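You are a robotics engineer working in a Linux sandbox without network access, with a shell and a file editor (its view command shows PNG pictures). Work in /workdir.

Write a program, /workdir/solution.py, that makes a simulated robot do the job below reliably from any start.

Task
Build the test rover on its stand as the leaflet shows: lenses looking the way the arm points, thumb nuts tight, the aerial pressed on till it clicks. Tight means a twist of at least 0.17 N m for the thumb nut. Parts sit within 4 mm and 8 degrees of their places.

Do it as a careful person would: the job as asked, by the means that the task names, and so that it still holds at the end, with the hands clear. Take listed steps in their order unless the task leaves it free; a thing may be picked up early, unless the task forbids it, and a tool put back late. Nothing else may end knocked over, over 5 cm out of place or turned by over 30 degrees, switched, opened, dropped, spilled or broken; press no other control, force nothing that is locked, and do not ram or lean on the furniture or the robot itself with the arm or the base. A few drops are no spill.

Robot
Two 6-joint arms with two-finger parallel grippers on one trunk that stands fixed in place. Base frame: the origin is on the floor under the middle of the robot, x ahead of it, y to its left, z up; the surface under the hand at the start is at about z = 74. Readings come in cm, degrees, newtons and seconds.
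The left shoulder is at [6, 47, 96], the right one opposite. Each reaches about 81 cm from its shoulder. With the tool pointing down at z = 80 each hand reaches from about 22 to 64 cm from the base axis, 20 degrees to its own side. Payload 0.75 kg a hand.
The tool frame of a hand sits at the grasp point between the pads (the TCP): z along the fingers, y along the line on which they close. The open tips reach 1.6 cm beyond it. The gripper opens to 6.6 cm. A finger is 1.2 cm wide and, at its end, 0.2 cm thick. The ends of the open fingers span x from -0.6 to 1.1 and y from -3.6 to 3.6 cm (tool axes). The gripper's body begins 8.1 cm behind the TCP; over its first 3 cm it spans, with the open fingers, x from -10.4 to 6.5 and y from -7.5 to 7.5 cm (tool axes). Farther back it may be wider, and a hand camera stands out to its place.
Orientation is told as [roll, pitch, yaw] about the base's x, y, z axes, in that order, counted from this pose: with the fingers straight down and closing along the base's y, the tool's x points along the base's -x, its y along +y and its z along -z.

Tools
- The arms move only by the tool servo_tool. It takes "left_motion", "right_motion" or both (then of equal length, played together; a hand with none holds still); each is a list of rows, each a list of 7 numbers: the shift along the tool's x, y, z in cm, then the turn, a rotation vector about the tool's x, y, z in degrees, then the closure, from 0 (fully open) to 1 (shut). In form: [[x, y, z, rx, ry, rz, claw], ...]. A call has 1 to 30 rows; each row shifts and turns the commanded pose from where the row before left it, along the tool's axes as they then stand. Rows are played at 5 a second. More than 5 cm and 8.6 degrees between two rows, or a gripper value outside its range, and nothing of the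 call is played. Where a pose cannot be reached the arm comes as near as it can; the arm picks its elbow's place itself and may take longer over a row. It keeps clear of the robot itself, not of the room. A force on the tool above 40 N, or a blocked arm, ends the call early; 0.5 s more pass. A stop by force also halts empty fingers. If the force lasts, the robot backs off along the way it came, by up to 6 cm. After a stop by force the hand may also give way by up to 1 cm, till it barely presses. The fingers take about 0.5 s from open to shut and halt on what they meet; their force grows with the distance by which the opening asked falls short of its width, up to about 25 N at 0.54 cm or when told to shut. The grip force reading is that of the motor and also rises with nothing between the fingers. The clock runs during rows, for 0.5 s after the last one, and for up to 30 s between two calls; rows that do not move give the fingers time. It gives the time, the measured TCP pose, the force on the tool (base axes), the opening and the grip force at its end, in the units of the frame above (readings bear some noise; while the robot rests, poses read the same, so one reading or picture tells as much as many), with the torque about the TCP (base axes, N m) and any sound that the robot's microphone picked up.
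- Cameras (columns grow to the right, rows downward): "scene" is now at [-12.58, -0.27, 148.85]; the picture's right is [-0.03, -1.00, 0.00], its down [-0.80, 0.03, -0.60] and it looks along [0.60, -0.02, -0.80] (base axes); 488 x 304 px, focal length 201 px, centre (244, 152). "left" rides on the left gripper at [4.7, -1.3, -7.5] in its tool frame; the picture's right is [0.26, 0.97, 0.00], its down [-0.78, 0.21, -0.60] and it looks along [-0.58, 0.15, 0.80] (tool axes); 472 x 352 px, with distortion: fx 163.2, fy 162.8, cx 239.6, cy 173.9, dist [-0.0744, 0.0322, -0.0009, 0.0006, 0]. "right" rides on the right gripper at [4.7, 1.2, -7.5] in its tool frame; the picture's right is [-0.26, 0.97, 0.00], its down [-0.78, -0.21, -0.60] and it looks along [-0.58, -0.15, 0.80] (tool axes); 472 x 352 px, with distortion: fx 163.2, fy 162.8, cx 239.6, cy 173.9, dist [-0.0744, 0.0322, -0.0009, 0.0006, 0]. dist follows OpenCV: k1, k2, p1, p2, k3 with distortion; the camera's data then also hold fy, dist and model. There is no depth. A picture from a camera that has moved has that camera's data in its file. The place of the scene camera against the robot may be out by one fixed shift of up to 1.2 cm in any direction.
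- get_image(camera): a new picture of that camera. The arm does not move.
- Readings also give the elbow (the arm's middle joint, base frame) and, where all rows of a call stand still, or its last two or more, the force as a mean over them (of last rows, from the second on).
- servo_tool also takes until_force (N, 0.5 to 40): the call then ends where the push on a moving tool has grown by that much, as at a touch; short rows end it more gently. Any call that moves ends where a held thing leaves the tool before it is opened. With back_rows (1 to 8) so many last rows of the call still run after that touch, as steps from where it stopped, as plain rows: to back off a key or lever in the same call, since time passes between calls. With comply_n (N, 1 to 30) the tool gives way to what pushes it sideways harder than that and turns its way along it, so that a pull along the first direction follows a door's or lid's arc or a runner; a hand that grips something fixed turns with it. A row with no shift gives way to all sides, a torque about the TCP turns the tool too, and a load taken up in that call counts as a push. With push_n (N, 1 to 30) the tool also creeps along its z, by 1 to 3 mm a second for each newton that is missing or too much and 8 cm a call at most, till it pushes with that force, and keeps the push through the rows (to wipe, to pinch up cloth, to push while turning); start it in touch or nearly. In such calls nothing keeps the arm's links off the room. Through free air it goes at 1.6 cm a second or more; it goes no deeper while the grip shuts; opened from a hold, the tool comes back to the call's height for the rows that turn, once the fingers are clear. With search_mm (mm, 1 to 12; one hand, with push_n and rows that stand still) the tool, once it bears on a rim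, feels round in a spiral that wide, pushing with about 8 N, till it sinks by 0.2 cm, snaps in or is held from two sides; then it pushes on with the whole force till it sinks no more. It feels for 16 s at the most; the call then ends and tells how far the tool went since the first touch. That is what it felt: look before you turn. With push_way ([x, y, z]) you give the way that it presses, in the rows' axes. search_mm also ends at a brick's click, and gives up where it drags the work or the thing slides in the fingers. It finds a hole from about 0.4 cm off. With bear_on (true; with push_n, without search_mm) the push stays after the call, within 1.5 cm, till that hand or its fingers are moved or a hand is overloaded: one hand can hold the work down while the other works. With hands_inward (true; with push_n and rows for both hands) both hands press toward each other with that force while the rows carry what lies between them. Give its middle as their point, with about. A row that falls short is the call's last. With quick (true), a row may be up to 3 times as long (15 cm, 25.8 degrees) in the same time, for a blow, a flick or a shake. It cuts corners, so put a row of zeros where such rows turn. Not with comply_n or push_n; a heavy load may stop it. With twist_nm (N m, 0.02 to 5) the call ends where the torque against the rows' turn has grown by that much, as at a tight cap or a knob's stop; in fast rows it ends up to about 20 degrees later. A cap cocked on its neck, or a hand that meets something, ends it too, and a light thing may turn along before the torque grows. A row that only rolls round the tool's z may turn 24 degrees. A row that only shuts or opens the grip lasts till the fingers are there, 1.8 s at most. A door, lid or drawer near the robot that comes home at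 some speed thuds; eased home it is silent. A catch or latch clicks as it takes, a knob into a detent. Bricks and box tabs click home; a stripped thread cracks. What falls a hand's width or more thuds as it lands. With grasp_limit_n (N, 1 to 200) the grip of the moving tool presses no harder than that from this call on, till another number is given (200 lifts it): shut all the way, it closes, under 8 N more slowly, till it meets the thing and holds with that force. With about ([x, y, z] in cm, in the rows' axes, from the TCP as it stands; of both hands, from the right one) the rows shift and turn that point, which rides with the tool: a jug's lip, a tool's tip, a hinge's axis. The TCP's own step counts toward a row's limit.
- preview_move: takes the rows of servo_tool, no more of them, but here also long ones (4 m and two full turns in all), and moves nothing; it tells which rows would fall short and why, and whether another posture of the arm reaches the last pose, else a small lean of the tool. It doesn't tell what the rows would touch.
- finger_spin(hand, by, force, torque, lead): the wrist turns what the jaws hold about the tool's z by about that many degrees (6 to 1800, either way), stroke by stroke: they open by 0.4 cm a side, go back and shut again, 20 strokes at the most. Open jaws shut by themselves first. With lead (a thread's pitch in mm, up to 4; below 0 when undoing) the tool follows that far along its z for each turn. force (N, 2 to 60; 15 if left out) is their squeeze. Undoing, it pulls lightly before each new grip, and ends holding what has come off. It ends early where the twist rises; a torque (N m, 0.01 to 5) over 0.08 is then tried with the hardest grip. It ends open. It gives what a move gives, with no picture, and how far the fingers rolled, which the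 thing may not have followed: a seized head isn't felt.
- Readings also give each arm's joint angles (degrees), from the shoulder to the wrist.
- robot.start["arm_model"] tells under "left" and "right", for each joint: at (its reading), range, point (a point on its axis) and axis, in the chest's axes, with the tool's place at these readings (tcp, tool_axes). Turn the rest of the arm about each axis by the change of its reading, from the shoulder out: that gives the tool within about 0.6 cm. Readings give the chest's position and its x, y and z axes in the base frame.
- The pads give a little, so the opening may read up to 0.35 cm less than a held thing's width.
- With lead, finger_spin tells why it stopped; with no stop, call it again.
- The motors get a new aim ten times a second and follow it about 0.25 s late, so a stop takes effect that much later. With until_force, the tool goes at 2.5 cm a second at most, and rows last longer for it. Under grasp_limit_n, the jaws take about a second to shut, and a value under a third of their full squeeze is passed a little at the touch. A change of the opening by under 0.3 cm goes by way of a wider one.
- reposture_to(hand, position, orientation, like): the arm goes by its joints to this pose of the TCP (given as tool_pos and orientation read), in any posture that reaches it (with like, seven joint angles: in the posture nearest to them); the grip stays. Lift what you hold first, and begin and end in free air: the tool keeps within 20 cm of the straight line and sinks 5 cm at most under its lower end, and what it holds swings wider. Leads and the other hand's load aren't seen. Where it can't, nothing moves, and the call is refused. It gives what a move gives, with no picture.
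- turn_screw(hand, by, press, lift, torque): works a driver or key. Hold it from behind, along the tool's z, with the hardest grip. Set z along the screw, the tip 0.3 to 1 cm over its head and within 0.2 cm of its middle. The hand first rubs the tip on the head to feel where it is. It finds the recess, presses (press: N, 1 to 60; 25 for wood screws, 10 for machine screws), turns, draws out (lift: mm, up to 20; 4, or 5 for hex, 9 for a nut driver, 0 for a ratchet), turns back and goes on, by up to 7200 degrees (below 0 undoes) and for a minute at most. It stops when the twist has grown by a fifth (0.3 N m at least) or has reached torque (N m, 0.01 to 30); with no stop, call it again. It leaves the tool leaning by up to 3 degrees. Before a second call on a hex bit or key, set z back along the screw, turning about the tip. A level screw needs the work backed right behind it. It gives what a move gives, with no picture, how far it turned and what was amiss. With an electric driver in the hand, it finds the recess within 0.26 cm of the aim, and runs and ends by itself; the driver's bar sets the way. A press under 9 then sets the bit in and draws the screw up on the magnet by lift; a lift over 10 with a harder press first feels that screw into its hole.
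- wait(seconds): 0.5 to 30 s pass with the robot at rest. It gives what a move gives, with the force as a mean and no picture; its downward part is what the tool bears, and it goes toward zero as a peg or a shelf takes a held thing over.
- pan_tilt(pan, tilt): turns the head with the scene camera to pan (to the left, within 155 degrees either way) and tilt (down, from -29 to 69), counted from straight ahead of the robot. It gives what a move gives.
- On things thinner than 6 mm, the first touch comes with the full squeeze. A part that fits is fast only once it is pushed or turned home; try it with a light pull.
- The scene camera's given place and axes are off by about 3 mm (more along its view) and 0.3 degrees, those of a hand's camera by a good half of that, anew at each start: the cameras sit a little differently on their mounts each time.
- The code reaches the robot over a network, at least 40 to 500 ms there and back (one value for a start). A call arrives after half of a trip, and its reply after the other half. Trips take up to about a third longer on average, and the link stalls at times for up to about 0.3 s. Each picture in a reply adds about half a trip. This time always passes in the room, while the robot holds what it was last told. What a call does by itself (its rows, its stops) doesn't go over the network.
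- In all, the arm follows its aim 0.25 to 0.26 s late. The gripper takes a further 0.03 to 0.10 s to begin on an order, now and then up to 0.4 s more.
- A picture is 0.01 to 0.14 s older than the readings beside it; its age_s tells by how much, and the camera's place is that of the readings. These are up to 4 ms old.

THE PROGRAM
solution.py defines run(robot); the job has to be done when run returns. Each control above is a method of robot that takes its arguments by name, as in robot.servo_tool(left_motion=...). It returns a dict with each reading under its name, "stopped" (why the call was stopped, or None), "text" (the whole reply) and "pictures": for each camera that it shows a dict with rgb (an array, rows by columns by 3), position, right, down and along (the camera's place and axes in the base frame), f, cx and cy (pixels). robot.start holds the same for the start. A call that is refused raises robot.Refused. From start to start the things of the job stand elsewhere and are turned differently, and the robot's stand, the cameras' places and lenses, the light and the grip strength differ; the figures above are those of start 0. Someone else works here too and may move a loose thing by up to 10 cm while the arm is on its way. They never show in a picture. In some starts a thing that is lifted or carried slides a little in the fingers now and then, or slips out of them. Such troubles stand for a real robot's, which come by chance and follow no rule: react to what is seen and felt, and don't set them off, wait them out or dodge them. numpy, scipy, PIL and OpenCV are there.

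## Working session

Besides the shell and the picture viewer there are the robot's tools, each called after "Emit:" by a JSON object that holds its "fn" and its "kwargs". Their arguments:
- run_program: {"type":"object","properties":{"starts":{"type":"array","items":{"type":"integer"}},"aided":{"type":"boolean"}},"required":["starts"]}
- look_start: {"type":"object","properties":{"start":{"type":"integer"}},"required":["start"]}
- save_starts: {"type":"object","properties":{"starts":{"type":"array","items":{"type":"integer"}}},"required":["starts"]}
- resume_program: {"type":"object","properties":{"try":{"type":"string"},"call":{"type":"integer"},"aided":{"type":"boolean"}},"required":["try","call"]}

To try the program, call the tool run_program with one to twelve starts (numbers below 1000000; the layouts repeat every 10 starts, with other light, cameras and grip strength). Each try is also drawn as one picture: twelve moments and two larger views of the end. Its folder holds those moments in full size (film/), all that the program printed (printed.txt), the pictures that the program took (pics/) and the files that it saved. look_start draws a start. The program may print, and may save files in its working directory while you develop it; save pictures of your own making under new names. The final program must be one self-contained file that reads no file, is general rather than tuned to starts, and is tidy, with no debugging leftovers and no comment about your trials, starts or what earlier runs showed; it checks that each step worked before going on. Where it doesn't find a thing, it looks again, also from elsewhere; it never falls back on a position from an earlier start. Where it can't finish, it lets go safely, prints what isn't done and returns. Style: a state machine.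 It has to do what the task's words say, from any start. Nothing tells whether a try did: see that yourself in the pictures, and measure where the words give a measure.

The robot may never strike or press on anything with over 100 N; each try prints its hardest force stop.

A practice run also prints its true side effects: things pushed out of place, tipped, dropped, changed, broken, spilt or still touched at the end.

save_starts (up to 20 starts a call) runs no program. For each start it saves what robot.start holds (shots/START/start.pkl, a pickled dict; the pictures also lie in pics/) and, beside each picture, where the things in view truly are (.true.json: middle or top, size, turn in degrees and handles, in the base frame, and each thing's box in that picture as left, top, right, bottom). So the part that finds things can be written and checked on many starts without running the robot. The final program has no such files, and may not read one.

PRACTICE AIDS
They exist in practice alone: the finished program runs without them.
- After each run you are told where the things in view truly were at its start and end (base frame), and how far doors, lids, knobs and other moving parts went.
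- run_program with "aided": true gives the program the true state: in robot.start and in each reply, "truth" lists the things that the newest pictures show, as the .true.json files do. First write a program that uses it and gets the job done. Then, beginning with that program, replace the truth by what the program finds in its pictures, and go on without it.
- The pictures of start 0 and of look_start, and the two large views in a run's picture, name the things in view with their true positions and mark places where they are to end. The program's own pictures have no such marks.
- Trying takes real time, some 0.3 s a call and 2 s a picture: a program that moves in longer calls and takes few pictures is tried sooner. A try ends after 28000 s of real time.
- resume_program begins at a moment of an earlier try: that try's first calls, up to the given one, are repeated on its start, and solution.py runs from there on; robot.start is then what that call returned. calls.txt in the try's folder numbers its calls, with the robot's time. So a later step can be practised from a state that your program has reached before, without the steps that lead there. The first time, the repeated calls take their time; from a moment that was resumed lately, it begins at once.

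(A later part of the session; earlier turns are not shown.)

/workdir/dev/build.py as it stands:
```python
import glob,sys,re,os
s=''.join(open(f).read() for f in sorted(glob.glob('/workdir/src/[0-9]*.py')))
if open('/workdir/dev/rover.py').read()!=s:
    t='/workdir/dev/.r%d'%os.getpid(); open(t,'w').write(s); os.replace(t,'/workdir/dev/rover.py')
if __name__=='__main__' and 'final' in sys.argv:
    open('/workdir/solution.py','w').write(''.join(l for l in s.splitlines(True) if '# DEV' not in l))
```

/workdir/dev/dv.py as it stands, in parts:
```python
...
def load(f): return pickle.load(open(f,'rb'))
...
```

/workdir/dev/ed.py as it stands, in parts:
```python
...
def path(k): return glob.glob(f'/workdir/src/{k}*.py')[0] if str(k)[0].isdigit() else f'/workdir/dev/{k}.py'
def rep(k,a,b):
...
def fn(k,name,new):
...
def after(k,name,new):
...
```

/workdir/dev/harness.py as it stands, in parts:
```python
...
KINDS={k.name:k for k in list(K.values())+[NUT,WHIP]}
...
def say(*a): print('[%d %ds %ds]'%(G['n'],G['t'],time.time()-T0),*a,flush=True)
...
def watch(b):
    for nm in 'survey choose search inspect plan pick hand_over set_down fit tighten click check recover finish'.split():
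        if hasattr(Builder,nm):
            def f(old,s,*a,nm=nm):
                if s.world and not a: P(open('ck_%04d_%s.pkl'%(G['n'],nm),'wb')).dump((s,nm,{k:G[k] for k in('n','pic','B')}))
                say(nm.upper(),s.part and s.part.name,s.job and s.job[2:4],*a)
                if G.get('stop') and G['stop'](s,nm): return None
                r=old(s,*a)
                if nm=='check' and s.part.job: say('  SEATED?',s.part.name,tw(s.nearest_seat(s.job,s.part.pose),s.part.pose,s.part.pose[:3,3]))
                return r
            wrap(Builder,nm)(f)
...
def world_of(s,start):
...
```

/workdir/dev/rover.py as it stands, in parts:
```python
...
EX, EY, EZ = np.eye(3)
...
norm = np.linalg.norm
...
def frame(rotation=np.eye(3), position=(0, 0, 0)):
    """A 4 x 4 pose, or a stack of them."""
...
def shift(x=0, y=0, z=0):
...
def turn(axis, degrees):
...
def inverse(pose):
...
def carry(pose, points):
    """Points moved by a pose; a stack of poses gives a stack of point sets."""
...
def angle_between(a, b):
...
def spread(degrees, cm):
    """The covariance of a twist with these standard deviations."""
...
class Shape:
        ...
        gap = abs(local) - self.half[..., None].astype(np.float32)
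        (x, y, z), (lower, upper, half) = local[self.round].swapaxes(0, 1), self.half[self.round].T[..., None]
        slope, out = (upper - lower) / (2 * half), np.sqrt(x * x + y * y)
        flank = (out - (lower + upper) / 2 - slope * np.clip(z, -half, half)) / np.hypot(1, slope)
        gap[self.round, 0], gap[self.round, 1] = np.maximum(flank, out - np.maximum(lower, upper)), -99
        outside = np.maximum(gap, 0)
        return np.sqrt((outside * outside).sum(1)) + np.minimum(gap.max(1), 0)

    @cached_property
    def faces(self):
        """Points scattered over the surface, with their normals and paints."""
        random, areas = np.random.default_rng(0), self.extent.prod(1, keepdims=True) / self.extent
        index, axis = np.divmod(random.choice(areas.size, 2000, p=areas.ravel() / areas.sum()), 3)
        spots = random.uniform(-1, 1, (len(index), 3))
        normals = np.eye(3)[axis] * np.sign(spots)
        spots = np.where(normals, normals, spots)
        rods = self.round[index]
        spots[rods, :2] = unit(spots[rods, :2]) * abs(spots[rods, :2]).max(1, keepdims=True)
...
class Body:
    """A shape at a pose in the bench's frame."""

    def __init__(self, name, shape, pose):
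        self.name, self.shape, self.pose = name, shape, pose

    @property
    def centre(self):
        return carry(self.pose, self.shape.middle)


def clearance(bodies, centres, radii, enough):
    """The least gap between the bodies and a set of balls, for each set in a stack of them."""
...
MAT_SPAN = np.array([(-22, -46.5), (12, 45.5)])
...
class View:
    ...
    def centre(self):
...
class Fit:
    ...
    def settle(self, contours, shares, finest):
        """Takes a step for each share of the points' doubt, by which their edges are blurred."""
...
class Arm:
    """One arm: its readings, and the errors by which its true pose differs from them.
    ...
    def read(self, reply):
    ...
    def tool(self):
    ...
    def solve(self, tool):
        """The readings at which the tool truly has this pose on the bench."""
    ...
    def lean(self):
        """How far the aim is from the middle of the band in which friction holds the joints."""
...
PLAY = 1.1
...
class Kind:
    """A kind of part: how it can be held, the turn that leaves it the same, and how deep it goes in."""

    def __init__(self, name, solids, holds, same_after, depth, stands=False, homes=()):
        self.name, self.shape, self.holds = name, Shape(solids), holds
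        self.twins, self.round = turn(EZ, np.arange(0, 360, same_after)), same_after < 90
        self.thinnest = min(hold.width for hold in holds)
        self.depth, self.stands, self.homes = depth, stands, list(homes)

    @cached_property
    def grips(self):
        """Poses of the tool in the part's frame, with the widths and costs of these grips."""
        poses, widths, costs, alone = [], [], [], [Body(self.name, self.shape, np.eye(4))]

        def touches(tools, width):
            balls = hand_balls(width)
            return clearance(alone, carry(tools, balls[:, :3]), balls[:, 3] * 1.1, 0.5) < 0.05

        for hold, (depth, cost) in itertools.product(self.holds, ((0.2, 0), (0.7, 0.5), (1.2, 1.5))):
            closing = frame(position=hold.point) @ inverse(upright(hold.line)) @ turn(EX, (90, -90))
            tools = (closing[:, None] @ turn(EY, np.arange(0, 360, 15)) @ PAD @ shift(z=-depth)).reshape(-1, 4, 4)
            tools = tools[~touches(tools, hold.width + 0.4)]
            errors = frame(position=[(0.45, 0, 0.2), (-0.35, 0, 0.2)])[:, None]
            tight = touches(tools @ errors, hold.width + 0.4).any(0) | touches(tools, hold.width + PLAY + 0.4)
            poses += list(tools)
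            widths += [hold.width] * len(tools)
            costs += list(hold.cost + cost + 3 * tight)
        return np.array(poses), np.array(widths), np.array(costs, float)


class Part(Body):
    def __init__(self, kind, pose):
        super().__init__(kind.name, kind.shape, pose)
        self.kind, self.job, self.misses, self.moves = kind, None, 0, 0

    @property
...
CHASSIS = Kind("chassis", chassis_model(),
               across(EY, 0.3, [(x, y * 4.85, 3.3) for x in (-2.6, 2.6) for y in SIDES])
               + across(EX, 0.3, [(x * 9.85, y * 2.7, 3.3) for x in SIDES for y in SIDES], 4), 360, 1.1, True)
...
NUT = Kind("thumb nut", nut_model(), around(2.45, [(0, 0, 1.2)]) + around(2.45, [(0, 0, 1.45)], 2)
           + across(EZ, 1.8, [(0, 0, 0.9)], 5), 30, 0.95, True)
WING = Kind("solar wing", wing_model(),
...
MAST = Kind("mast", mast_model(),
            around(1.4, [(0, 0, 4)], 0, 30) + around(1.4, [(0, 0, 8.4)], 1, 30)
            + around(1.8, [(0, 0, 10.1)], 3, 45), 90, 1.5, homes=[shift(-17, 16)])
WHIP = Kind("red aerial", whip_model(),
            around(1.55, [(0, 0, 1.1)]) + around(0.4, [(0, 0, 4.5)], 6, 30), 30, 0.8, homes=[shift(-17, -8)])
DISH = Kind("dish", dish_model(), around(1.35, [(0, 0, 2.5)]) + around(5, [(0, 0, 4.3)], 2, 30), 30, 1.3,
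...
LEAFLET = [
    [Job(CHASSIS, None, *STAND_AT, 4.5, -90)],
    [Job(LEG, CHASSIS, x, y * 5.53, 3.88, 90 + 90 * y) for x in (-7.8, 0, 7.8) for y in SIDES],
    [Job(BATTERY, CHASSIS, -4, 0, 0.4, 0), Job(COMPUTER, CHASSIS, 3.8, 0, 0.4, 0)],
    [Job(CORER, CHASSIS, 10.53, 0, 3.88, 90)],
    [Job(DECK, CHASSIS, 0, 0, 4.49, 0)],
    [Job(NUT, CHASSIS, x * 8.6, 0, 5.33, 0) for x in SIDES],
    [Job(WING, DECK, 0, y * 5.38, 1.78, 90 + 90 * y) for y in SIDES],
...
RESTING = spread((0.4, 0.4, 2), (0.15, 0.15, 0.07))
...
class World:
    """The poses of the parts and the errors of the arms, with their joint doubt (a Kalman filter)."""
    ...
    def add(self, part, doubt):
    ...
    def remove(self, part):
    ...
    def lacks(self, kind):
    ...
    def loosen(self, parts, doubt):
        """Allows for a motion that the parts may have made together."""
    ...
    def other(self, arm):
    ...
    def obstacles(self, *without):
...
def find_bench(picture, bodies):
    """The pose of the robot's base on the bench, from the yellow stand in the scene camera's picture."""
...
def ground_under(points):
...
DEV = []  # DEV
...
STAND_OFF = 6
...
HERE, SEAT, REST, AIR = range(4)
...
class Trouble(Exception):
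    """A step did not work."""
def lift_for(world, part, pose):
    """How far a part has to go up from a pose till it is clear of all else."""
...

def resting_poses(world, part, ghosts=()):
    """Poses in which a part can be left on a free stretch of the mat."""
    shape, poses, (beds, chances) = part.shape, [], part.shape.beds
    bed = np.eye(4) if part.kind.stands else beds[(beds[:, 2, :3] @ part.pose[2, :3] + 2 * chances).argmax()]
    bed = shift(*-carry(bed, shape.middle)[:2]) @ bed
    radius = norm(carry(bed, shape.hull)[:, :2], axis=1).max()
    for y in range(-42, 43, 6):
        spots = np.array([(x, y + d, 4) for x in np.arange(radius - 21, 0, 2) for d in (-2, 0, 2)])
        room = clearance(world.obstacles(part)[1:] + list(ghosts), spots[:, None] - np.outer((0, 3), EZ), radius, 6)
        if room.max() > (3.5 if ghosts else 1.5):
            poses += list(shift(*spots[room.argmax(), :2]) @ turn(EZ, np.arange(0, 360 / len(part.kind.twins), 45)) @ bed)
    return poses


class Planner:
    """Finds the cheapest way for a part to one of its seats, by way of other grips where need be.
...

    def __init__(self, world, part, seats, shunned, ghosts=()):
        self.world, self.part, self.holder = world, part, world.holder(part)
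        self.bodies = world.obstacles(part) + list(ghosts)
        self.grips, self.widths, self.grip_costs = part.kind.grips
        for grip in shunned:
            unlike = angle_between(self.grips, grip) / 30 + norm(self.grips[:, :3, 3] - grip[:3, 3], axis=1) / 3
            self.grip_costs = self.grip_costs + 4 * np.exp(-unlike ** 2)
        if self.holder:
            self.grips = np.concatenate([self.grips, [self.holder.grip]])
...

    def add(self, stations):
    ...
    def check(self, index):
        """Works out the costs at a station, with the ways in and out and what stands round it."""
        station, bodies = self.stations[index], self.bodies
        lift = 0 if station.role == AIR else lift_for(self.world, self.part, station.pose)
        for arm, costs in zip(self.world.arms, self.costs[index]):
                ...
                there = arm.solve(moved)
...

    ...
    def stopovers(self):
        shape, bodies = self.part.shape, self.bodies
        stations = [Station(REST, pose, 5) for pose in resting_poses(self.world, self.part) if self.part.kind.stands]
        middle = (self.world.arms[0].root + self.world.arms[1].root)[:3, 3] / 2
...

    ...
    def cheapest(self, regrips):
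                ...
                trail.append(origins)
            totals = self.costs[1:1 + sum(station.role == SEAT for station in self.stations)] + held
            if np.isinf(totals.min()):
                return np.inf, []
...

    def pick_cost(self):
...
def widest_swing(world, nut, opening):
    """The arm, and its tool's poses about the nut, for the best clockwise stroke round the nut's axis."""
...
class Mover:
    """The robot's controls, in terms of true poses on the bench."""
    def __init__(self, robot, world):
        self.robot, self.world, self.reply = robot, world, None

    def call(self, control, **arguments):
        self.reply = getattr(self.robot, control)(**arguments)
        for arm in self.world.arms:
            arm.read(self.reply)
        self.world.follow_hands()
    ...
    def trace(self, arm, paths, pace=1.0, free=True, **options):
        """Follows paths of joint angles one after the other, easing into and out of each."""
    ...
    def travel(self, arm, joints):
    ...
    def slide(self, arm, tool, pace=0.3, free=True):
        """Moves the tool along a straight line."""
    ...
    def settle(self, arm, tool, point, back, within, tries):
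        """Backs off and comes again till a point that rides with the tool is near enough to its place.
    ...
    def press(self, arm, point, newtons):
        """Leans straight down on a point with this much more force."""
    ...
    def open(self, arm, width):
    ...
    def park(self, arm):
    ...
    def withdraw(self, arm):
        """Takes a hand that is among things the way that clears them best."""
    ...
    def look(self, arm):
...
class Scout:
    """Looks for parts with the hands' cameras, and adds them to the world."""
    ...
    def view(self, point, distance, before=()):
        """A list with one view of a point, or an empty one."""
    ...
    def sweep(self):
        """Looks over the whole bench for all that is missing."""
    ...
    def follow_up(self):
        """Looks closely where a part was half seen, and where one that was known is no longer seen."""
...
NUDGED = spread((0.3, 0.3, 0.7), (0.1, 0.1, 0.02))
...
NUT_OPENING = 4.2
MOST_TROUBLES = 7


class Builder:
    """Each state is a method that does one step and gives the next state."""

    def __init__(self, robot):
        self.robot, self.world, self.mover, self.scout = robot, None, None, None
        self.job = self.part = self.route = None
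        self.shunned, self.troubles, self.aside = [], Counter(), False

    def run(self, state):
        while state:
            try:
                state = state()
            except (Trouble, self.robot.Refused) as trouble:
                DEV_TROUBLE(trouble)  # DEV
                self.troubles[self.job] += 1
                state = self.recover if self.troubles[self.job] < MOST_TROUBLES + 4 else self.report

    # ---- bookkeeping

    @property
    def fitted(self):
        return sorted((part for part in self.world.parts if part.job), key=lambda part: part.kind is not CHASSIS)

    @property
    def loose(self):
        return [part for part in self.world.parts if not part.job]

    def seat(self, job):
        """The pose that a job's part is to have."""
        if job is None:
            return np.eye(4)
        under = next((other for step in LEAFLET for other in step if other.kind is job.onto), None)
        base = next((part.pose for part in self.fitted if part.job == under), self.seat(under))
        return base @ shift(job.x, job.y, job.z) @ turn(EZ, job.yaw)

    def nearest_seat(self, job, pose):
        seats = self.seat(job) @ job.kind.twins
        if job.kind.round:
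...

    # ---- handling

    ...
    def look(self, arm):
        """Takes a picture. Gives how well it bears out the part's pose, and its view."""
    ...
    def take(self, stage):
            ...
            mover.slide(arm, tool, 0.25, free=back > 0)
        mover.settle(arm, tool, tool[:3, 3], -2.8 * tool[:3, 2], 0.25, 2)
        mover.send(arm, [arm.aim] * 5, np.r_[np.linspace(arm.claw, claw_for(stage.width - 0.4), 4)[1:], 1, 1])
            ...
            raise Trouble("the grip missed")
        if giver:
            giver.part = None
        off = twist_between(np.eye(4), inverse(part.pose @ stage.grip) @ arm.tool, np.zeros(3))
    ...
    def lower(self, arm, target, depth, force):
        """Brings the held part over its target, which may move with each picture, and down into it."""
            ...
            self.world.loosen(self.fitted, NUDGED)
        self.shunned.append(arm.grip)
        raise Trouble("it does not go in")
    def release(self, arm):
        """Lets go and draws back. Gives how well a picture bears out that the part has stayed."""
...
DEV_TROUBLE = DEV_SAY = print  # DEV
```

```bash
cd /workdir/dev; cat > /tmp/e.py <<'E'
from ed import *
rep(55,'''    """A kind of part: how it can be held, the turn that leaves it the same, and how deep it goes in."""

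    def __init__(self, name, solids, holds, same_after, depth, stands=False, homes=()):''','''    """A kind of part: how it can be held, the turn that leaves it the same, and how deep it goes in.

    It may stand safely on the mat, have holders, or stay proud of its place till it is driven home.
    """

    def __init__(self, name, solids, holds, same_after, depth, stands=False, homes=(), proud=0):''')
rep(55,"self.depth, self.stands, self.homes = depth, stands, list(homes)","self.depth, self.stands, self.homes, self.proud = depth, stands, list(homes), proud")
rep(55,"        self.kind, self.job, self.misses, self.moves = kind, None, 0, 0\n","        self.kind, self.job, self.fast, self.shunned = kind, None, not kind.proud, []\n        self.misses = self.moves = self.pushes = 0\n")
rep(55,'''    @property
    def at_home(self):
        return any(norm((home - self.pose)[:3, 3]) < 0.5 and self.pose[2, 2] > 0.99 for home in self.kind.homes)

''','')
rep(55,'''    @cached_property
    def grips''','''    def at_home(self, pose):
        return any(norm((home - pose)[:3, 3]) < 0.5 and pose[2, 2] > 0.99 for home in self.homes)

    @cached_property
    def grips''')
rep(55,"30, 0.95, True)","30, 0.95, True, proud=0.46)")
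rep(55,"30, 0.8, homes=[shift(-17, -8)])","30, 0.6, homes=[shift(-17, -8)], proud=0.2)")
rep(55,"x * 8.6, 0, 5.33, 0","x * 8.6, 0, 4.87, 0")
rep(70,"def __init__(self, world, part, seats, shunned, ghosts=()):","def __init__(self, world, part, seats=(), ghosts=()):")
rep(70,"for grip in shunned:","for grip in part.shunned:")
after(70,'resting_poses','''
def free_homes(world, part):
    others = [other for other in world.parts if other is not part]
    return [pose for home in part.kind.homes if clearance(others, carry(home, part.shape.edges), 0, 1) > 0.5
            for pose in home @ part.kind.twins]


def rake_line(world, nut):
    """A frame just behind a nut at the back of the stand; its x leads out toward the nearer arm."""
    nearer = min(world.arms, key=lambda arm: norm(arm.root[:3, 3] - nut.centre))
    x, y, _ = nut.centre
    heading = np.degrees(np.arctan2(22 * np.sign(nearer.root[1, 3]) - y, 11 - x))
    return shift(max(x - 0.1, 7.2), y, 0.6) @ turn(EZ, heading) @ shift(-2.8)
''')
rep(75,"self.robot, self.world, self.reply = robot, world, None","self.robot, self.world, self.reply, self.heard = robot, world, None, \"\"")
rep(75,"        for arm in self.world.arms:\n            arm.read(self.reply)","        self.heard += \"\".join(line for line in self.reply[\"text\"].splitlines() if line.startswith(\"heard\"))\n        for arm in self.world.arms:\n            arm.read(self.reply)")
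s=open(path(80)).read()
a=s.index("MOST_TROUBLES = 7"); b=s.index("    # ---- handling")
s=s[:a]+'''MOST_TROUBLES = 7
# What a part is taken for.
FIT, ASIDE, RAKE = range(3)


class Builder:
    """Each state is a method that does one step and gives the next state."""

    def __init__(self, robot):
        self.robot, self.world, self.mover, self.scout = robot, None, None, None
        self.job = self.part = self.route = self.stranded = None
        self.purpose, self.troubles = FIT, Counter()

    def run(self, state):
        while state:
            try:
                state = state()
            except (Trouble, self.robot.Refused) as trouble:
                DEV_TROUBLE(trouble)  # DEV
                self.troubles[self.job] += 1
                state = self.recover if self.troubles[self.job] < MOST_TROUBLES + 6 else self.report

    # ---- bookkeeping

    @property
    def fitted(self):
        return sorted((part for part in self.world.parts if part.job), key=lambda part: part.kind is not CHASSIS)

    @property
    def loose(self):
        return [part for part in self.world.parts if not part.job]

    def seat(self, job):
        """The pose that a job's part is to have."""
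        if job is None:
            return np.eye(4)
        under = next((other for step in LEAFLET for other in step if other.kind is job.onto), None)
        base = next((part.pose for part in self.fitted if part.job == under), self.seat(under))
        return base @ shift(job.x, job.y, job.z) @ turn(EZ, job.yaw)

    def nearest_seat(self, job, pose):
        seats = self.seat(job) @ job.kind.twins
        if job.kind.round:
            local = inverse(seats[0]) @ pose
            return seats[0] @ turn(EZ, np.degrees(np.arctan2(local[1, 0], local[0, 0])))
        return seats[angle_between(seats, pose).argmin()]

    def sits(self, part):
        seat = self.nearest_seat(part.job, part.pose)
        off = (part.pose - seat)[:3, 3]
        off[2] -= np.clip(off[2], -0.2, 0 if part.fast else part.kind.proud)
        return norm(off) < 0.3 and angle_between(part.pose, seat) < 6.5

    def open_steps(self):
        done = [part.job for part in self.fitted if part.fast]
        return list(filter(None, ([job for job in step if job not in done] for step in LEAFLET)))

    def ghost(self, job):
        return Part(job.kind, self.seat(job))

    def route_to_seat(self, part, job, regrips=3):
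        return Planner(self.world, part, shift(z=job.kind.proud) @ self.seat(job) @ job.kind.twins).route(regrips)

    def route_aside(self, part):
        homes = free_homes(self.world, part)
        cost, route = Planner(self.world, part, homes).route(0) if homes else (np.inf, [])
        if cost < 25:
            return cost, route
        ghosts = [self.ghost(job) for step in self.open_steps() for job in step]
        return Planner(self.world, part, resting_poses(self.world, part, ghosts)).route()

    def in_the_way(self, part):
        """Whether a loose part would hinder the steps before its own, or be shut in by them."""
        earlier = itertools.takewhile(lambda step: all(job.kind is not part.kind for job in step), self.open_steps())
        ghosts = [self.ghost(job) for step in earlier for job in step]
        gap = clearance(ghosts, carry(part.pose, part.shape.edges), 0, 6)
        return gap < 0.6 or gap < 6 and Planner(self.world, part, ghosts=ghosts).pick_cost() > 12

    def begin(self, part, purpose):
        self.part, self.purpose = part, purpose
        part.moves += 1
        return self.plan if part.kind.at_home(part.pose) and part.moves == 1 else self.inspect

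    # ---- states

    def survey(self):
        picture, fixed = self.robot.start["pictures"]["scene"], World([]).fixed
        for pan in (0, -20, 20, None):
            base = find_bench(picture, fixed)
            if base is not None:
                break
            if pan is None:
                print("Not done: the stand was not found, so nothing is built.")
                return None
            self.robot.pan_tilt(pan=pan, tilt=48)
            picture = self.robot.get_image(camera="scene")["pictures"]["scene"]
        self.world = World([Arm(side, self.robot.start, base) for side in ("left", "right")], base)
        self.mover = Mover(self.robot, self.world)
        self.scout = Scout(self.mover)
        for arm in self.world.arms:
            self.mover.look(arm)
        for _ in range(2):
            self.scout.sweep()
        return self.choose

    def choose(self):
        """Takes the easiest job of the first open step, after clearing away what would hinder it."""
        self.part = None
        jobs = [job for step in self.open_steps()[:1] for job in step if self.troubles[job] < MOST_TROUBLES]
        if not jobs:
            return self.finish
        for part in self.fitted:
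            if part.job in jobs:
                self.part, self.job = part, part.job
                return self.tighten
        self.job = jobs[0]
        self.scout.follow_up()
        for part in sorted(self.loose, key=lambda part: part.moves):
            if part.moves < 4 and self.in_the_way(part):
                return self.begin(part, ASIDE)
        options = [(part, job) for job in jobs for part in self.loose if part.kind is job.kind]
        if not options:
            return self.search
        blocks = {(part, job) for job in jobs for part in self.loose
                  if clearance([self.ghost(job)], carry(part.pose, part.shape.edges), 0, 2) < 1.5}

        def cost(option):
            part, job = option
            hindered = any(other is not part and place == job for other, place in blocks)
            hinders = any(other is part for other, _ in blocks)
            return (min(self.route_to_seat(part, job, 0)[0], 30) + 80 * hindered - 35 * hinders
                    + 5 * self.troubles[job] + 12 * part.moves)

        part, self.job = min(options, key=cost)
        return self.begin(part, FIT)

    def search(self):
        self.scout.sweep()
        self.troubles[self.job] += 2
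        return self.choose

    def inspect(self):
        if not self.scout.inspect(self.part):
            raise Trouble("the part is not where it was")
        return self.plan

    def plan(self):
        part, held = self.part, self.world.holder(self.part)
        if self.purpose == RAKE:
            _, self.route = Planner(self.world, part, rake_line(self.world, self.stranded) @ MAST.twins).route()
        else:
            _, self.route = self.route_to_seat(part, self.job) if self.purpose == FIT else self.route_aside(part)
        if part.kind is NUT and not held and part.centre[0] > 6 and abs(part.centre[1]) < 14 and part.pushes < 8:
            for mast in self.loose if part.shunned or not self.route else ():
                if mast.kind is MAST:
                    self.stranded, part.shunned = part, []
                    return self.begin(mast, RAKE)
        if not self.route:
            if held and self.purpose == RAKE:
                self.purpose = ASIDE
            raise Trouble("no way to bring it there")
        if not held:
            return self.pick
        last = (self.fit, self.set_down, self.rake)[self.purpose]
        return {AIR: self.hand_over, REST: self.set_down, SEAT: last}[self.route[0].station.role]

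    def pick(self):
        arm = self.route[0].arm
        self.mover.park(self.world.other(arm))
        self.take(self.route[0])
        self.mover.slide(arm, shift(z=lift_for(self.world, self.part, self.part.pose)) @ arm.tool)
        self.watch(arm)
        return self.plan

    def hand_over(self):
        (giver, _, _, station), stage = self.route[:2]
        self.mover.park(stage.arm)
        self.mover.travel(giver, giver.solve(station.pose @ giver.grip))
        self.watch(giver)
        self.take(stage)
        self.mover.open(giver, giver.width + PLAY + 0.3)
        self.mover.slide(giver, giver.tool @ shift(z=-STAND_OFF))
        self.mover.park(giver)
        self.watch(stage.arm)
        return self.plan

    def set_down(self):
        arm, _, _, station = self.route[0]
        kind = self.part.kind
        self.lower(arm, lambda: station.pose, kind.depth * kind.at_home(station.pose), 0)
        if self.release(arm) < 0.55:
            self.part.misses = 2
        return self.choose if station.role == SEAT else self.inspect if self.part.misses else self.plan

    def rake(self):
        """Pushes a nut that no hand can get at along the back of the stand, with the foot of the mast."""
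        (arm, _, _, station), nut, mover = self.route[0], self.stranded, self.mover
        way = rake_line(self.world, nut)[:3, 0]
        mover.park(self.world.other(arm))
        mover.travel(arm, arm.solve(shift(z=7) @ station.pose @ arm.grip))
        for height in (2.5, 0):
            self.watch(arm)
            mover.slide(arm, shift(z=height) @ station.pose @ arm.grip)
        mover.slide(arm, shift(*7 * way) @ station.pose @ arm.grip, 0.12)
        mover.slide(arm, shift(*8 * EZ - way) @ arm.tool)
        nut.pose, nut.pushes = shift(*6 * way) @ nut.pose, nut.pushes + 1
        if not self.scout.inspect(nut) or nut.pushes >= 8 or Planner(self.world, nut).pick_cost() < 7:
            self.purpose = ASIDE
        return self.plan

    def fit(self):
        arm, _, _, station = self.route[0]
        kind, self.mover.heard = self.part.kind, ""
        self.lower(arm, lambda: shift(z=kind.proud) @ self.nearest_seat(self.job, station.pose), kind.depth, 2)
        return self.click if kind is WHIP else self.check

    def click(self):
        """Presses the aerial on, harder and harder, till it clicks."""
        for _ in range(8):
            self.mover.press(self.world.holder(self.part), self.part.centre, 4)
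            if "click" in self.mover.heard:
                self.part.fast = True
                return self.check
        raise Trouble("it does not click")

    def check(self):
        self.part.job = self.job
        if self.release(self.world.holder(self.part)) < 0.55 or not self.sits(self.part):
            self.verify(self.part)
        return self.choose

    def tighten(self):
        """Screws the nut down, stroke by stroke, till it holds against more than the twist that counts as tight."""
        nut, mover = self.part, self.mover
        arm, grips = widest_swing(self.world, nut, NUT_OPENING)
        mover.park(self.world.other(arm))
        mover.open(arm, NUT_OPENING)
        mover.travel(arm, arm.solve(shift(*nut.pose[:3, 3] + 2 * EZ) @ grips[0]))
        if self.look(arm)[0] < 0.5:
            self.verify(nut)
            raise Trouble("the nut was not seen")
        turned, stalls = 0, 0
        while stalls < 3 and turned < 3100:
            angle, stalled = self.stroke(arm, grips, (0, 1 / 3, 2 / 3)[stalls], 1, 0.3)
            turned, stalls = turned + angle, stalls + 1 if stalled and angle < 45 else 0
        nut.fast = stalls == 3 or any(self.stroke(arm, grips, 0.5, 0.5, 0.19)[1] for _ in range(4))
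        mover.slide(arm, shift(z=2) @ arm.tool @ shift(z=-3))
        self.world.loosen([nut], spread(0, (0, 0, 0.4)))
        self.world.loosen(self.fitted, NUDGED)
        mover.look(arm)
        DEV_SAY("  NUT at", (nut.pose - self.seat(self.job))[:3, 3], turned, stalls, nut.fast)  # DEV
        if not nut.fast:
            raise Trouble("the nut does not get tight")
        return self.choose

    def recover(self):
        """Gets the hands clear, and goes on with what they still hold."""
        holder = self.world.holder(self.part)
        if holder and holder.width < self.part.kind.thinnest - 0.25:
            holder.part, holder, self.part.misses = None, None, 2
        for arm in sorted(self.world.arms, key=lambda arm: arm is holder):
            self.mover.withdraw(arm)
        self.world.loosen(self.fitted, NUDGED)
        if not holder:
            return self.choose
        if self.troubles[self.job] >= MOST_TROUBLES:
            self.purpose = ASIDE
        self.watch(holder)
        return self.plan

    def finish(self):
        for arm in self.world.arms:
            self.mover.park(arm)
        return self.report

    def report(self):
        for name, count in Counter(job.kind.name for step in self.open_steps() for job in step).items():
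            print(f"Not done: {count} x {name}")

'''+s[b:]
s=s.replace("self.shunned.append(arm.grip)","part.shunned.append(arm.grip)")
s=s.replace('''        mover.settle(arm, tool, tool[:3, 3], -2.8''','''        part.shunned.append(stage.grip)
        mover.settle(arm, tool, tool[:3, 3], -2.8''').replace('''        if giver:
            giver.part = None''','''        part.shunned.pop()
        if giver:
            giver.part = None''')
open(path(80),'w').write(s)
after(80,'Builder.release','''
    def verify(self, part):
        """Looks at a fitted part from two sides, and then afresh, before it counts as loose again."""
        self.world.loosen([part], spread(2, 0.15))
        views, part.misses = [], 1
        for distance in (21, 23):
            views += self.scout.view(part.centre, distance, views)
        if (part.misses or not self.sits(part)) and not (self.scout.inspect(part) and self.sits(part)):
            part.job, part.fast = None, not part.kind.proud
            raise Trouble("it does not sit")

    def stroke(self, arm, grips, share, pace, twist):
        """Grips the nut so far into the swing and turns it on. Gives the angle, and whether the twist stopped it."""
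        mover, tools = self.mover, shift(*self.seat(self.job)[:3, 3] + 0.4 * EZ) @ grips
        first = int(share * len(grips))
        back = np.linspace(angle_between(grips, arm.tool).argmin(), first, 12).round().astype(int)
        over = arm.solve(shift(z=1.8) @ tools[back])
        mover.trace(arm, [np.array([arm.joints, over[0]]), over, np.array([over[-1], arm.solve(tools[first])])],
                    (0.5, 2.5, 0.25), quick=True)
        mover.settle(arm, tools[first], tools[first, :3, 3], 1.8 * EZ, 0.3, 2)
        mover.open(arm, 0)
        if abs(arm.width - NUT.holds[0].width) > 0.5:
            raise Trouble("the grip missed")
        try:
            mover.trace(arm, [arm.solve(tools[first:])], pace, False, twist_nm=twist)
            stalled = False
        except Stopped:
            stalled = True
        angle = 6 * (angle_between(grips, arm.tool).argmin() - first)
        DEV_SAY("  stroke", first, angle, len(grips), stalled, (arm.tool - tools[first + angle // 6])[:3, 3], arm.width, mover.reply[arm.side + "_moment"], "L%.1f" % arm.lean[5], (mover.reply["stopped"] or "")[10:90])  # DEV
        mover.open(arm, NUT_OPENING)
        return angle, stalled
''')
rep('harness',"set_down fit","set_down rake fit")
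rep('harness',"say(nm.upper(),s.part and s.part.name,","say(nm.upper(),s.part and s.part.name,['','aside','rake'][s.purpose],")
E
./py /tmp/e.py; ./py build.py; cat > dry.py <<'E'
# dry.py layouts : plans the whole job without a robot
from harness import *
NUTS={0:[(11.9,1.9),(7.7,-11.7)],1:[(8.2,8.3),(-.7,47)],2:[(9.2,2.2),(-23.1,20.1,1)],3:[(10.7,-11),(-24,7.7,1)],4:[(-24.6,9.3),(9.9,2.8)],5:[(8.2,-4.8),(-25.2,25.9)],6:[(10.4,.7),(9.2,9.5)],7:[(1.5,47.8),(10.6,-14.5)],8:[(7.8,12)],9:[(-7.6,14.2),(-12.2,14.7)]}
FOUND={0:'018_start10',1:'019_start11',2:'019_start12',4:'018_start14',5:'018_start15',6:'018_start16',9:'018_start19'}
start=pickle.load(open('/workdir/shots/0/start.pkl','rb'))
import harness; harness.say=lambda *a:None
class No:
    def __getattr__(s,k): return lambda *a,**k:True
def dry(s):
    b=Builder(None); b.world=w=world_of(s,start); b.scout=b.mover=No()
    for p in list(w.parts):
        if p.kind is NUT or s in FOUND: w.remove(p)
    if s in FOUND:
        for n,T in pickle.load(open('/workdir/runs/%s/found.pkl'%FOUND[s],'rb')): w.add(Part(KINDS[n],T),RESTING)
    else:
        for n in NUTS[s]: w.add(Part(NUT,shift(n[0],n[1],ground_under(np.array(n[:2])))@(shift(z=1.22)@turn(EY,90) if n[2:] else np.eye(4))),RESTING)
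        if w.lacks(WHIP): w.add(Part(WHIP,shift(-17,-8)),RESTING)
    st=b.choose; out=[]
    while st not in(b.finish,):
        try:
            if st==b.search:
                out.append('MISSING '+b.job.kind.name); p=Part(b.job.kind,b.seat(b.job)); p.job=b.job; p.fast=True; w.add(p,RESTING); st=b.choose
            elif st==b.pick:
                r=b.route; c=(b.route_to_seat(b.part,b.job)[0] if b.purpose==FIT else 0)
                out.append('%s%s %s%s'%(['','*','RAKE '][b.purpose],b.part.name.split()[-1],'>'.join('%s%.0f%s'%(x.arm.side[0],np.degrees(np.arccos(np.clip(-(x.station.pose@x.grip)[2,2],-1,1))),' _^'[x.station.role-1].strip()) for x in r),'(%.0f)'%c if c>14 else ''))
                if b.purpose==RAKE:
                    n=b.stranded
                    while n.pushes<8 and Planner(w,n).pick_cost()>=7: n.pose=shift(*6*rake_line(w,n)[:3,0])@n.pose; n.pushes+=1
                    out[-1]+=' x%d'%n.pushes
                else:
                    b.part.pose=r[-1].station.pose
                    if b.purpose==FIT: b.part.job=b.job; b.part.fast=True
                    else: out[-1]+='@%d,%d'%tuple(b.part.centre[:2])
                st=b.choose
            else: st=st()
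        except Trouble as t:
            out.append('TROUBLE %s %s'%(b.part.name,b.part.centre.round())); b.part.moves+=1; st=b.choose
            if b.purpose==FIT and b.part.moves>2: b.part.pose=b.seat(b.job); b.part.job=b.job; b.part.fast=True
    print(s,', '.join(out),flush=True)
if __name__=='__main__':
    for s in sys.argv[1:]: dry(int(s))
E
(./py dry.py 0 1 2 3 4 > /tmp/o1 2>&1 & ./py dry.py 5 6 7 8 9 > /tmp/o2 2>&1; wait); cat /tmp/o1 /tmp/o2
```

```text
Traceback (most recent call last):
  File "/workdir/dev/dry.py", line 41, in <module>
    for s in sys.argv[1:]: dry(int(s))
                           ~~~^^^^^^^^
  File "/workdir/dev/dry.py", line 35, in dry
    else: st=st()
             ~~^^
  File "/workdir/dev/rover.py", line 2050, in plan
    _, self.route = self.route_to_seat(part, self.job) if self.purpose == FIT else self.route_aside(part)
                                                                                   ~~~~~~~~~~~~~~~~^^^^^^
  File "/workdir/dev/rover.py", line 1968, in route_aside
    return Planner(self.world, part, resting_poses(self.world, part, ghosts)).route()
           ~~~~~~~~~~~~~~~~~~~~~~~~~~~~~~~~~~~~~~~~~~~~~~~~~~~~~~~~~~~~~~~~~~~~~~~~^^
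  File "/workdir/dev/harness.py", line 31, in <lambda>
    old=getattr(cls,name); setattr(cls,name,lambda s,*a,**k:f(old,s,*a,**k))
                                                            ~^^^^^^^^^^^^^^
  File "/workdir/dev/harness.py", line 64, in _
    t=time.time(); c,r=old(s,most)
                       ~~~^^^^^^^^
  File "/workdir/dev/rover.py", line 1588, in route
    best = min(best, self.cheapest(regrips), key=lambda found: found[0])
                     ~~~~~~~~~~~~~^^^^^^^^^
  File "/workdir/dev/rover.py", line 1562, in cheapest
    if np.isinf(totals.min()):
                ~~~~~~~~~~^^
ValueError: zero-size array to reduction operation minimum which has no identity
5 *dish r15@-17,-1, *nut r15@-19,-32, chassis r30, leg r15, leg l60, leg l48^>r75^>l63^>r45(40), leg l62^>r75^>l63^>r30(36), leg l36^>r60(18), MISSING wheel leg, battery r15, computer r15, arm r56^>l109^>r30(28), deck r15, nut r15, nut r30, wing r15, wing r15, mast r30, aerial r15, dish r30, head r15
Traceback (most recent call last):
  File "/workdir/dev/dry.py", line 41, in <module>
    for s in sys.argv[1:]: dry(int(s))
                           ~~~^^^^^^^^
  File "/workdir/dev/dry.py", line 35, in dry
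    else: st=st()
             ~~^^
  File "/workdir/dev/rover.py", line 2050, in plan
    _, self.route = self.route_to_seat(part, self.job) if self.purpose == FIT else self.route_aside(part)
                                                                                   ~~~~~~~~~~~~~~~~^^^^^^
  File "/workdir/dev/rover.py", line 1968, in route_aside
    return Planner(self.world, part, resting_poses(self.world, part, ghosts)).route()
           ~~~~~~~~~~~~~~~~~~~~~~~~~~~~~~~~~~~~~~~~~~~~~~~~~~~~~~~~~~~~~~~~~~~~~~~~^^
  File "/workdir/dev/harness.py", line 31, in <lambda>
    old=getattr(cls,name); setattr(cls,name,lambda s,*a,**k:f(old,s,*a,**k))
                                                            ~^^^^^^^^^^^^^^
  File "/workdir/dev/harness.py", line 64, in _
    t=time.time(); c,r=old(s,most)
                       ~~~^^^^^^^^
  File "/workdir/dev/rover.py", line 1588, in route
    best = min(best, self.cheapest(regrips), key=lambda found: found[0])
                     ~~~~~~~~~~~~~^^^^^^^^^
  File "/workdir/dev/rover.py", line 1562, in cheapest
    if np.isinf(totals.min()):
                ~~~~~~~~~~^^
ValueError: zero-size array to reduction operation minimum which has no identity
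```

```bash
cd /workdir/dev; cat > /tmp/e.py <<'E'
from ed import *
fn(70,'resting_poses','''
def resting_poses(world, part, least, ghosts=()):
    """Poses in which a part can be left on the mat with at least this much room round it."""
    shape, poses, (beds, chances) = part.shape, [], part.shape.beds
    bed = np.eye(4) if part.kind.stands else beds[(beds[:, 2, :3] @ part.pose[2, :3] + 2 * chances).argmax()]
    beds = turn(EZ, np.arange(0, 360 / len(part.kind.twins), 45)) @ shift(*-carry(bed, shape.middle)[:2]) @ bed
    bodies = world.obstacles(part)[1:] + list(ghosts)
    for y, bed in itertools.product(range(-42, 43, 6), beds):
        spots = frame(position=[(x, y + d, 0) for x in range(-20, 10, 2) for d in (-2, 0, 2)]) @ bed
        points = carry(spots, shape.hull)
        room = clearance(bodies, np.concatenate([points, points + 3 * EZ], 1), 0, 5)
        room = np.minimum(room, 3 * np.minimum(points[..., :2] - MAT_SPAN[0], MAT_SPAN[1] - points[..., :2]).min((1, 2)))
        if room.max() > least:
            poses.append(spots[room.argmax()])
    return poses
''')
rep(70,"resting_poses(self.world, self.part) if self.part.kind.stands]","resting_poses(self.world, self.part, 2) if self.part.kind.stands]")
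rep(70,"self.bodies = world.obstacles(part) + list(ghosts)","self.bodies, self.ghosts, self.seats = world.obstacles(part), list(ghosts), len(seats)")
rep(70,"        station, bodies = self.stations[index], self.bodies\n","        station = self.stations[index]\n        bodies = self.bodies + (self.ghosts if station.role == SEAT or not self.seats else [])\n")
rep(70,"""            totals = self.costs[1:1 + sum(station.role == SEAT for station in self.stations)] + held
            if np.isinf(totals.min()):""","""            totals = self.costs[1:1 + self.seats] + held
            if np.isinf(totals).all():""")
fn(80,'Builder.route_aside','''
    def route_aside(self, part):
        """The way to a free holder or, failing that, to a place on the mat where it can be taken again."""
        ghosts = [self.ghost(job) for step in self.open_steps() for job in step]
        found = [Planner(self.world, part, free_homes(self.world, part)).route(0)]
        for room, regrips in ((3.5, 0), (2, 0), (1, 0), (1.5, 3)):
            if found[-1][0] > 20:
                found.append(Planner(self.world, part, resting_poses(self.world, part, room, ghosts), ghosts).route(regrips))
        return min(found, key=lambda way: way[0])
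''')
E
./py /tmp/e.py; ./py build.py; (./py dry.py 0 1 2 3 4 > /tmp/o1 2>&1 & ./py dry.py 6 7 8 9 > /tmp/o2 2>&1; wait); cat /tmp/o1 /tmp/o2 | tail -20
```

```text
0 *battery r15@-18,-44, *nut r15@-18,-26, RAKE mast r45 x1, *nut r30@-16,-22, chassis r30, leg l45, leg r0, leg l62^>r75^>l98^>r45(38), leg l48^>r75^>l63^>r30(37), leg l90^>r61^>l33^>r30(36), MISSING wheel leg, computer r15, battery r15, arm r75^>l83^>r45(28), deck r15, nut r15, nut r30, wing r30, wing r0, aerial r15, dish r30, mast r30, head r0
1 *dish r15@-17,-1, RAKE mast l45 x8, chassis l15, leg l15, leg l30, leg l45, leg l45, leg l76^>r30^>l30^>r45(38), leg l15, battery r46^>l30(24), TROUBLE computer [-18. -29.   1.], TROUBLE computer [-18. -29.   1.], arm l33^>r30(17), TROUBLE deck [  4. -34.   1.], TROUBLE deck [  4. -34.   1.], nut l15, TROUBLE thumb nut [11. 20.  1.], wing r45, wing r71^>l45^>r90^>l45(43), aerial l30, mast l45, dish l30, head l30_>r45
2 *head r15@8,-18, RAKE mast r60 x2, *nut r30@-18,-34, chassis l45, leg l15, leg r45, TROUBLE wheel leg [ 7. 24.  5.], TROUBLE wheel leg [ 7. 32.  5.], TROUBLE wheel leg [ 7. 40.  5.], TROUBLE wheel leg [ 7. 15.  5.], TROUBLE wheel leg [ 7. 24.  5.], leg l63^>r90^>l45(22), leg l56^>r30^>l48^>r45(38), leg l60^>r71^>l60(26), battery r30, computer r15, arm r90^>l44^>r15(28), deck r30, nut r15, TROUBLE thumb nut [-23.  20.   0.], TROUBLE thumb nut [-23.  20.   0.], wing r15, wing r30^>l90^>r45(26), aerial r30, dish r45, mast r30, head r30_>r30
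3 *computer r0@6,-18, *head r0@-18,-26, *nut r30@-18,-34, chassis l15, leg l15, leg l30, leg l45, leg l45, leg l45^>r15, leg l94^>r61^>l98^>r30(37), battery r30, computer r15, TROUBLE coring arm [-21. -12.   1.], TROUBLE coring arm [-21. -12.   1.], deck r30, nut l75, nut r15, wing r15, wing r30^>l90^>r45(26), mast l45, aerial l15, dish l45, head r30
4 *computer r15@-18,-22, *arm r0@-6,18, *head r0@6,-18, *nut r15@-10,-18, chassis r30, leg r30, leg r45, leg r45, leg l83^>r75^>l90^>r15(34), leg l79^>r30^>l48^>r30(36), leg l84^>r30(19), battery r15, computer r15, arm r90^>l83^>r15(27), deck r15, nut r15, nut r15, wing r30, wing r15, mast r30, dish r15, aerial r15, head r0
6 *head l15@-10,20, RAKE mast l45 x2, RAKE mast l30 x1, *nut r30@-18,-40, chassis l15, leg l15, leg l15, leg l45, leg l45, leg l76^>r75^>l30^>r30(36), leg l48^>r15(14), computer r15, battery r30, arm r75^>l44^>r15(29), deck r30, nut l15, nut r15, wing r15, wing r30^>l90^>r45(26), aerial l30, dish r45, mast l45, head l45
7 *arm r15@-18,-34, chassis r45, leg r30, leg l60, leg l62^>r75^>l98^>r45(38), leg l97^>r61^>l33^>r30(36), leg l90^>r61^>l33^>r30(36), leg l48^>r75^>l63^>r30(36), battery r15, computer r15, arm r90^>l83^>r45(27), deck r15, nut r15, nut l60, wing r30, wing r0, mast r30, aerial r15, dish r30, head r15
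8 *battery r30@-18,-42, *dish l15@-17,-1, chassis l15, leg l15, leg l15, leg l45, leg l45, leg l60^>r45(29), leg l45, computer r15, battery r30, TROUBLE coring arm [-25. -29.  -0.], TROUBLE coring arm [-25. -29.  -0.], deck r30, nut l30, MISSING thumb nut, wing r15, wing r30^>l90^>r45(26), mast l45, aerial l15, dish l30, head r30
9 *head r15@6,-18, chassis l45, leg l15, leg l30, leg l45, TROUBLE wheel leg [ 1. 24.  5.], TROUBLE wheel leg [ 7. 32.  5.], TROUBLE wheel leg [ 7. 40.  5.], TROUBLE wheel leg [ 1. 24.  5.], leg l56^>r45^>l48^>r45(38), leg l56^>r45^>l48^>r30(36), computer r30, battery r30, arm r15, deck r30, nut l30, nut l15_>r15(14), wing r15, wing r30^>l90^>r45(26), mast r30, aerial r30, dish r45, head r30_>r30
```

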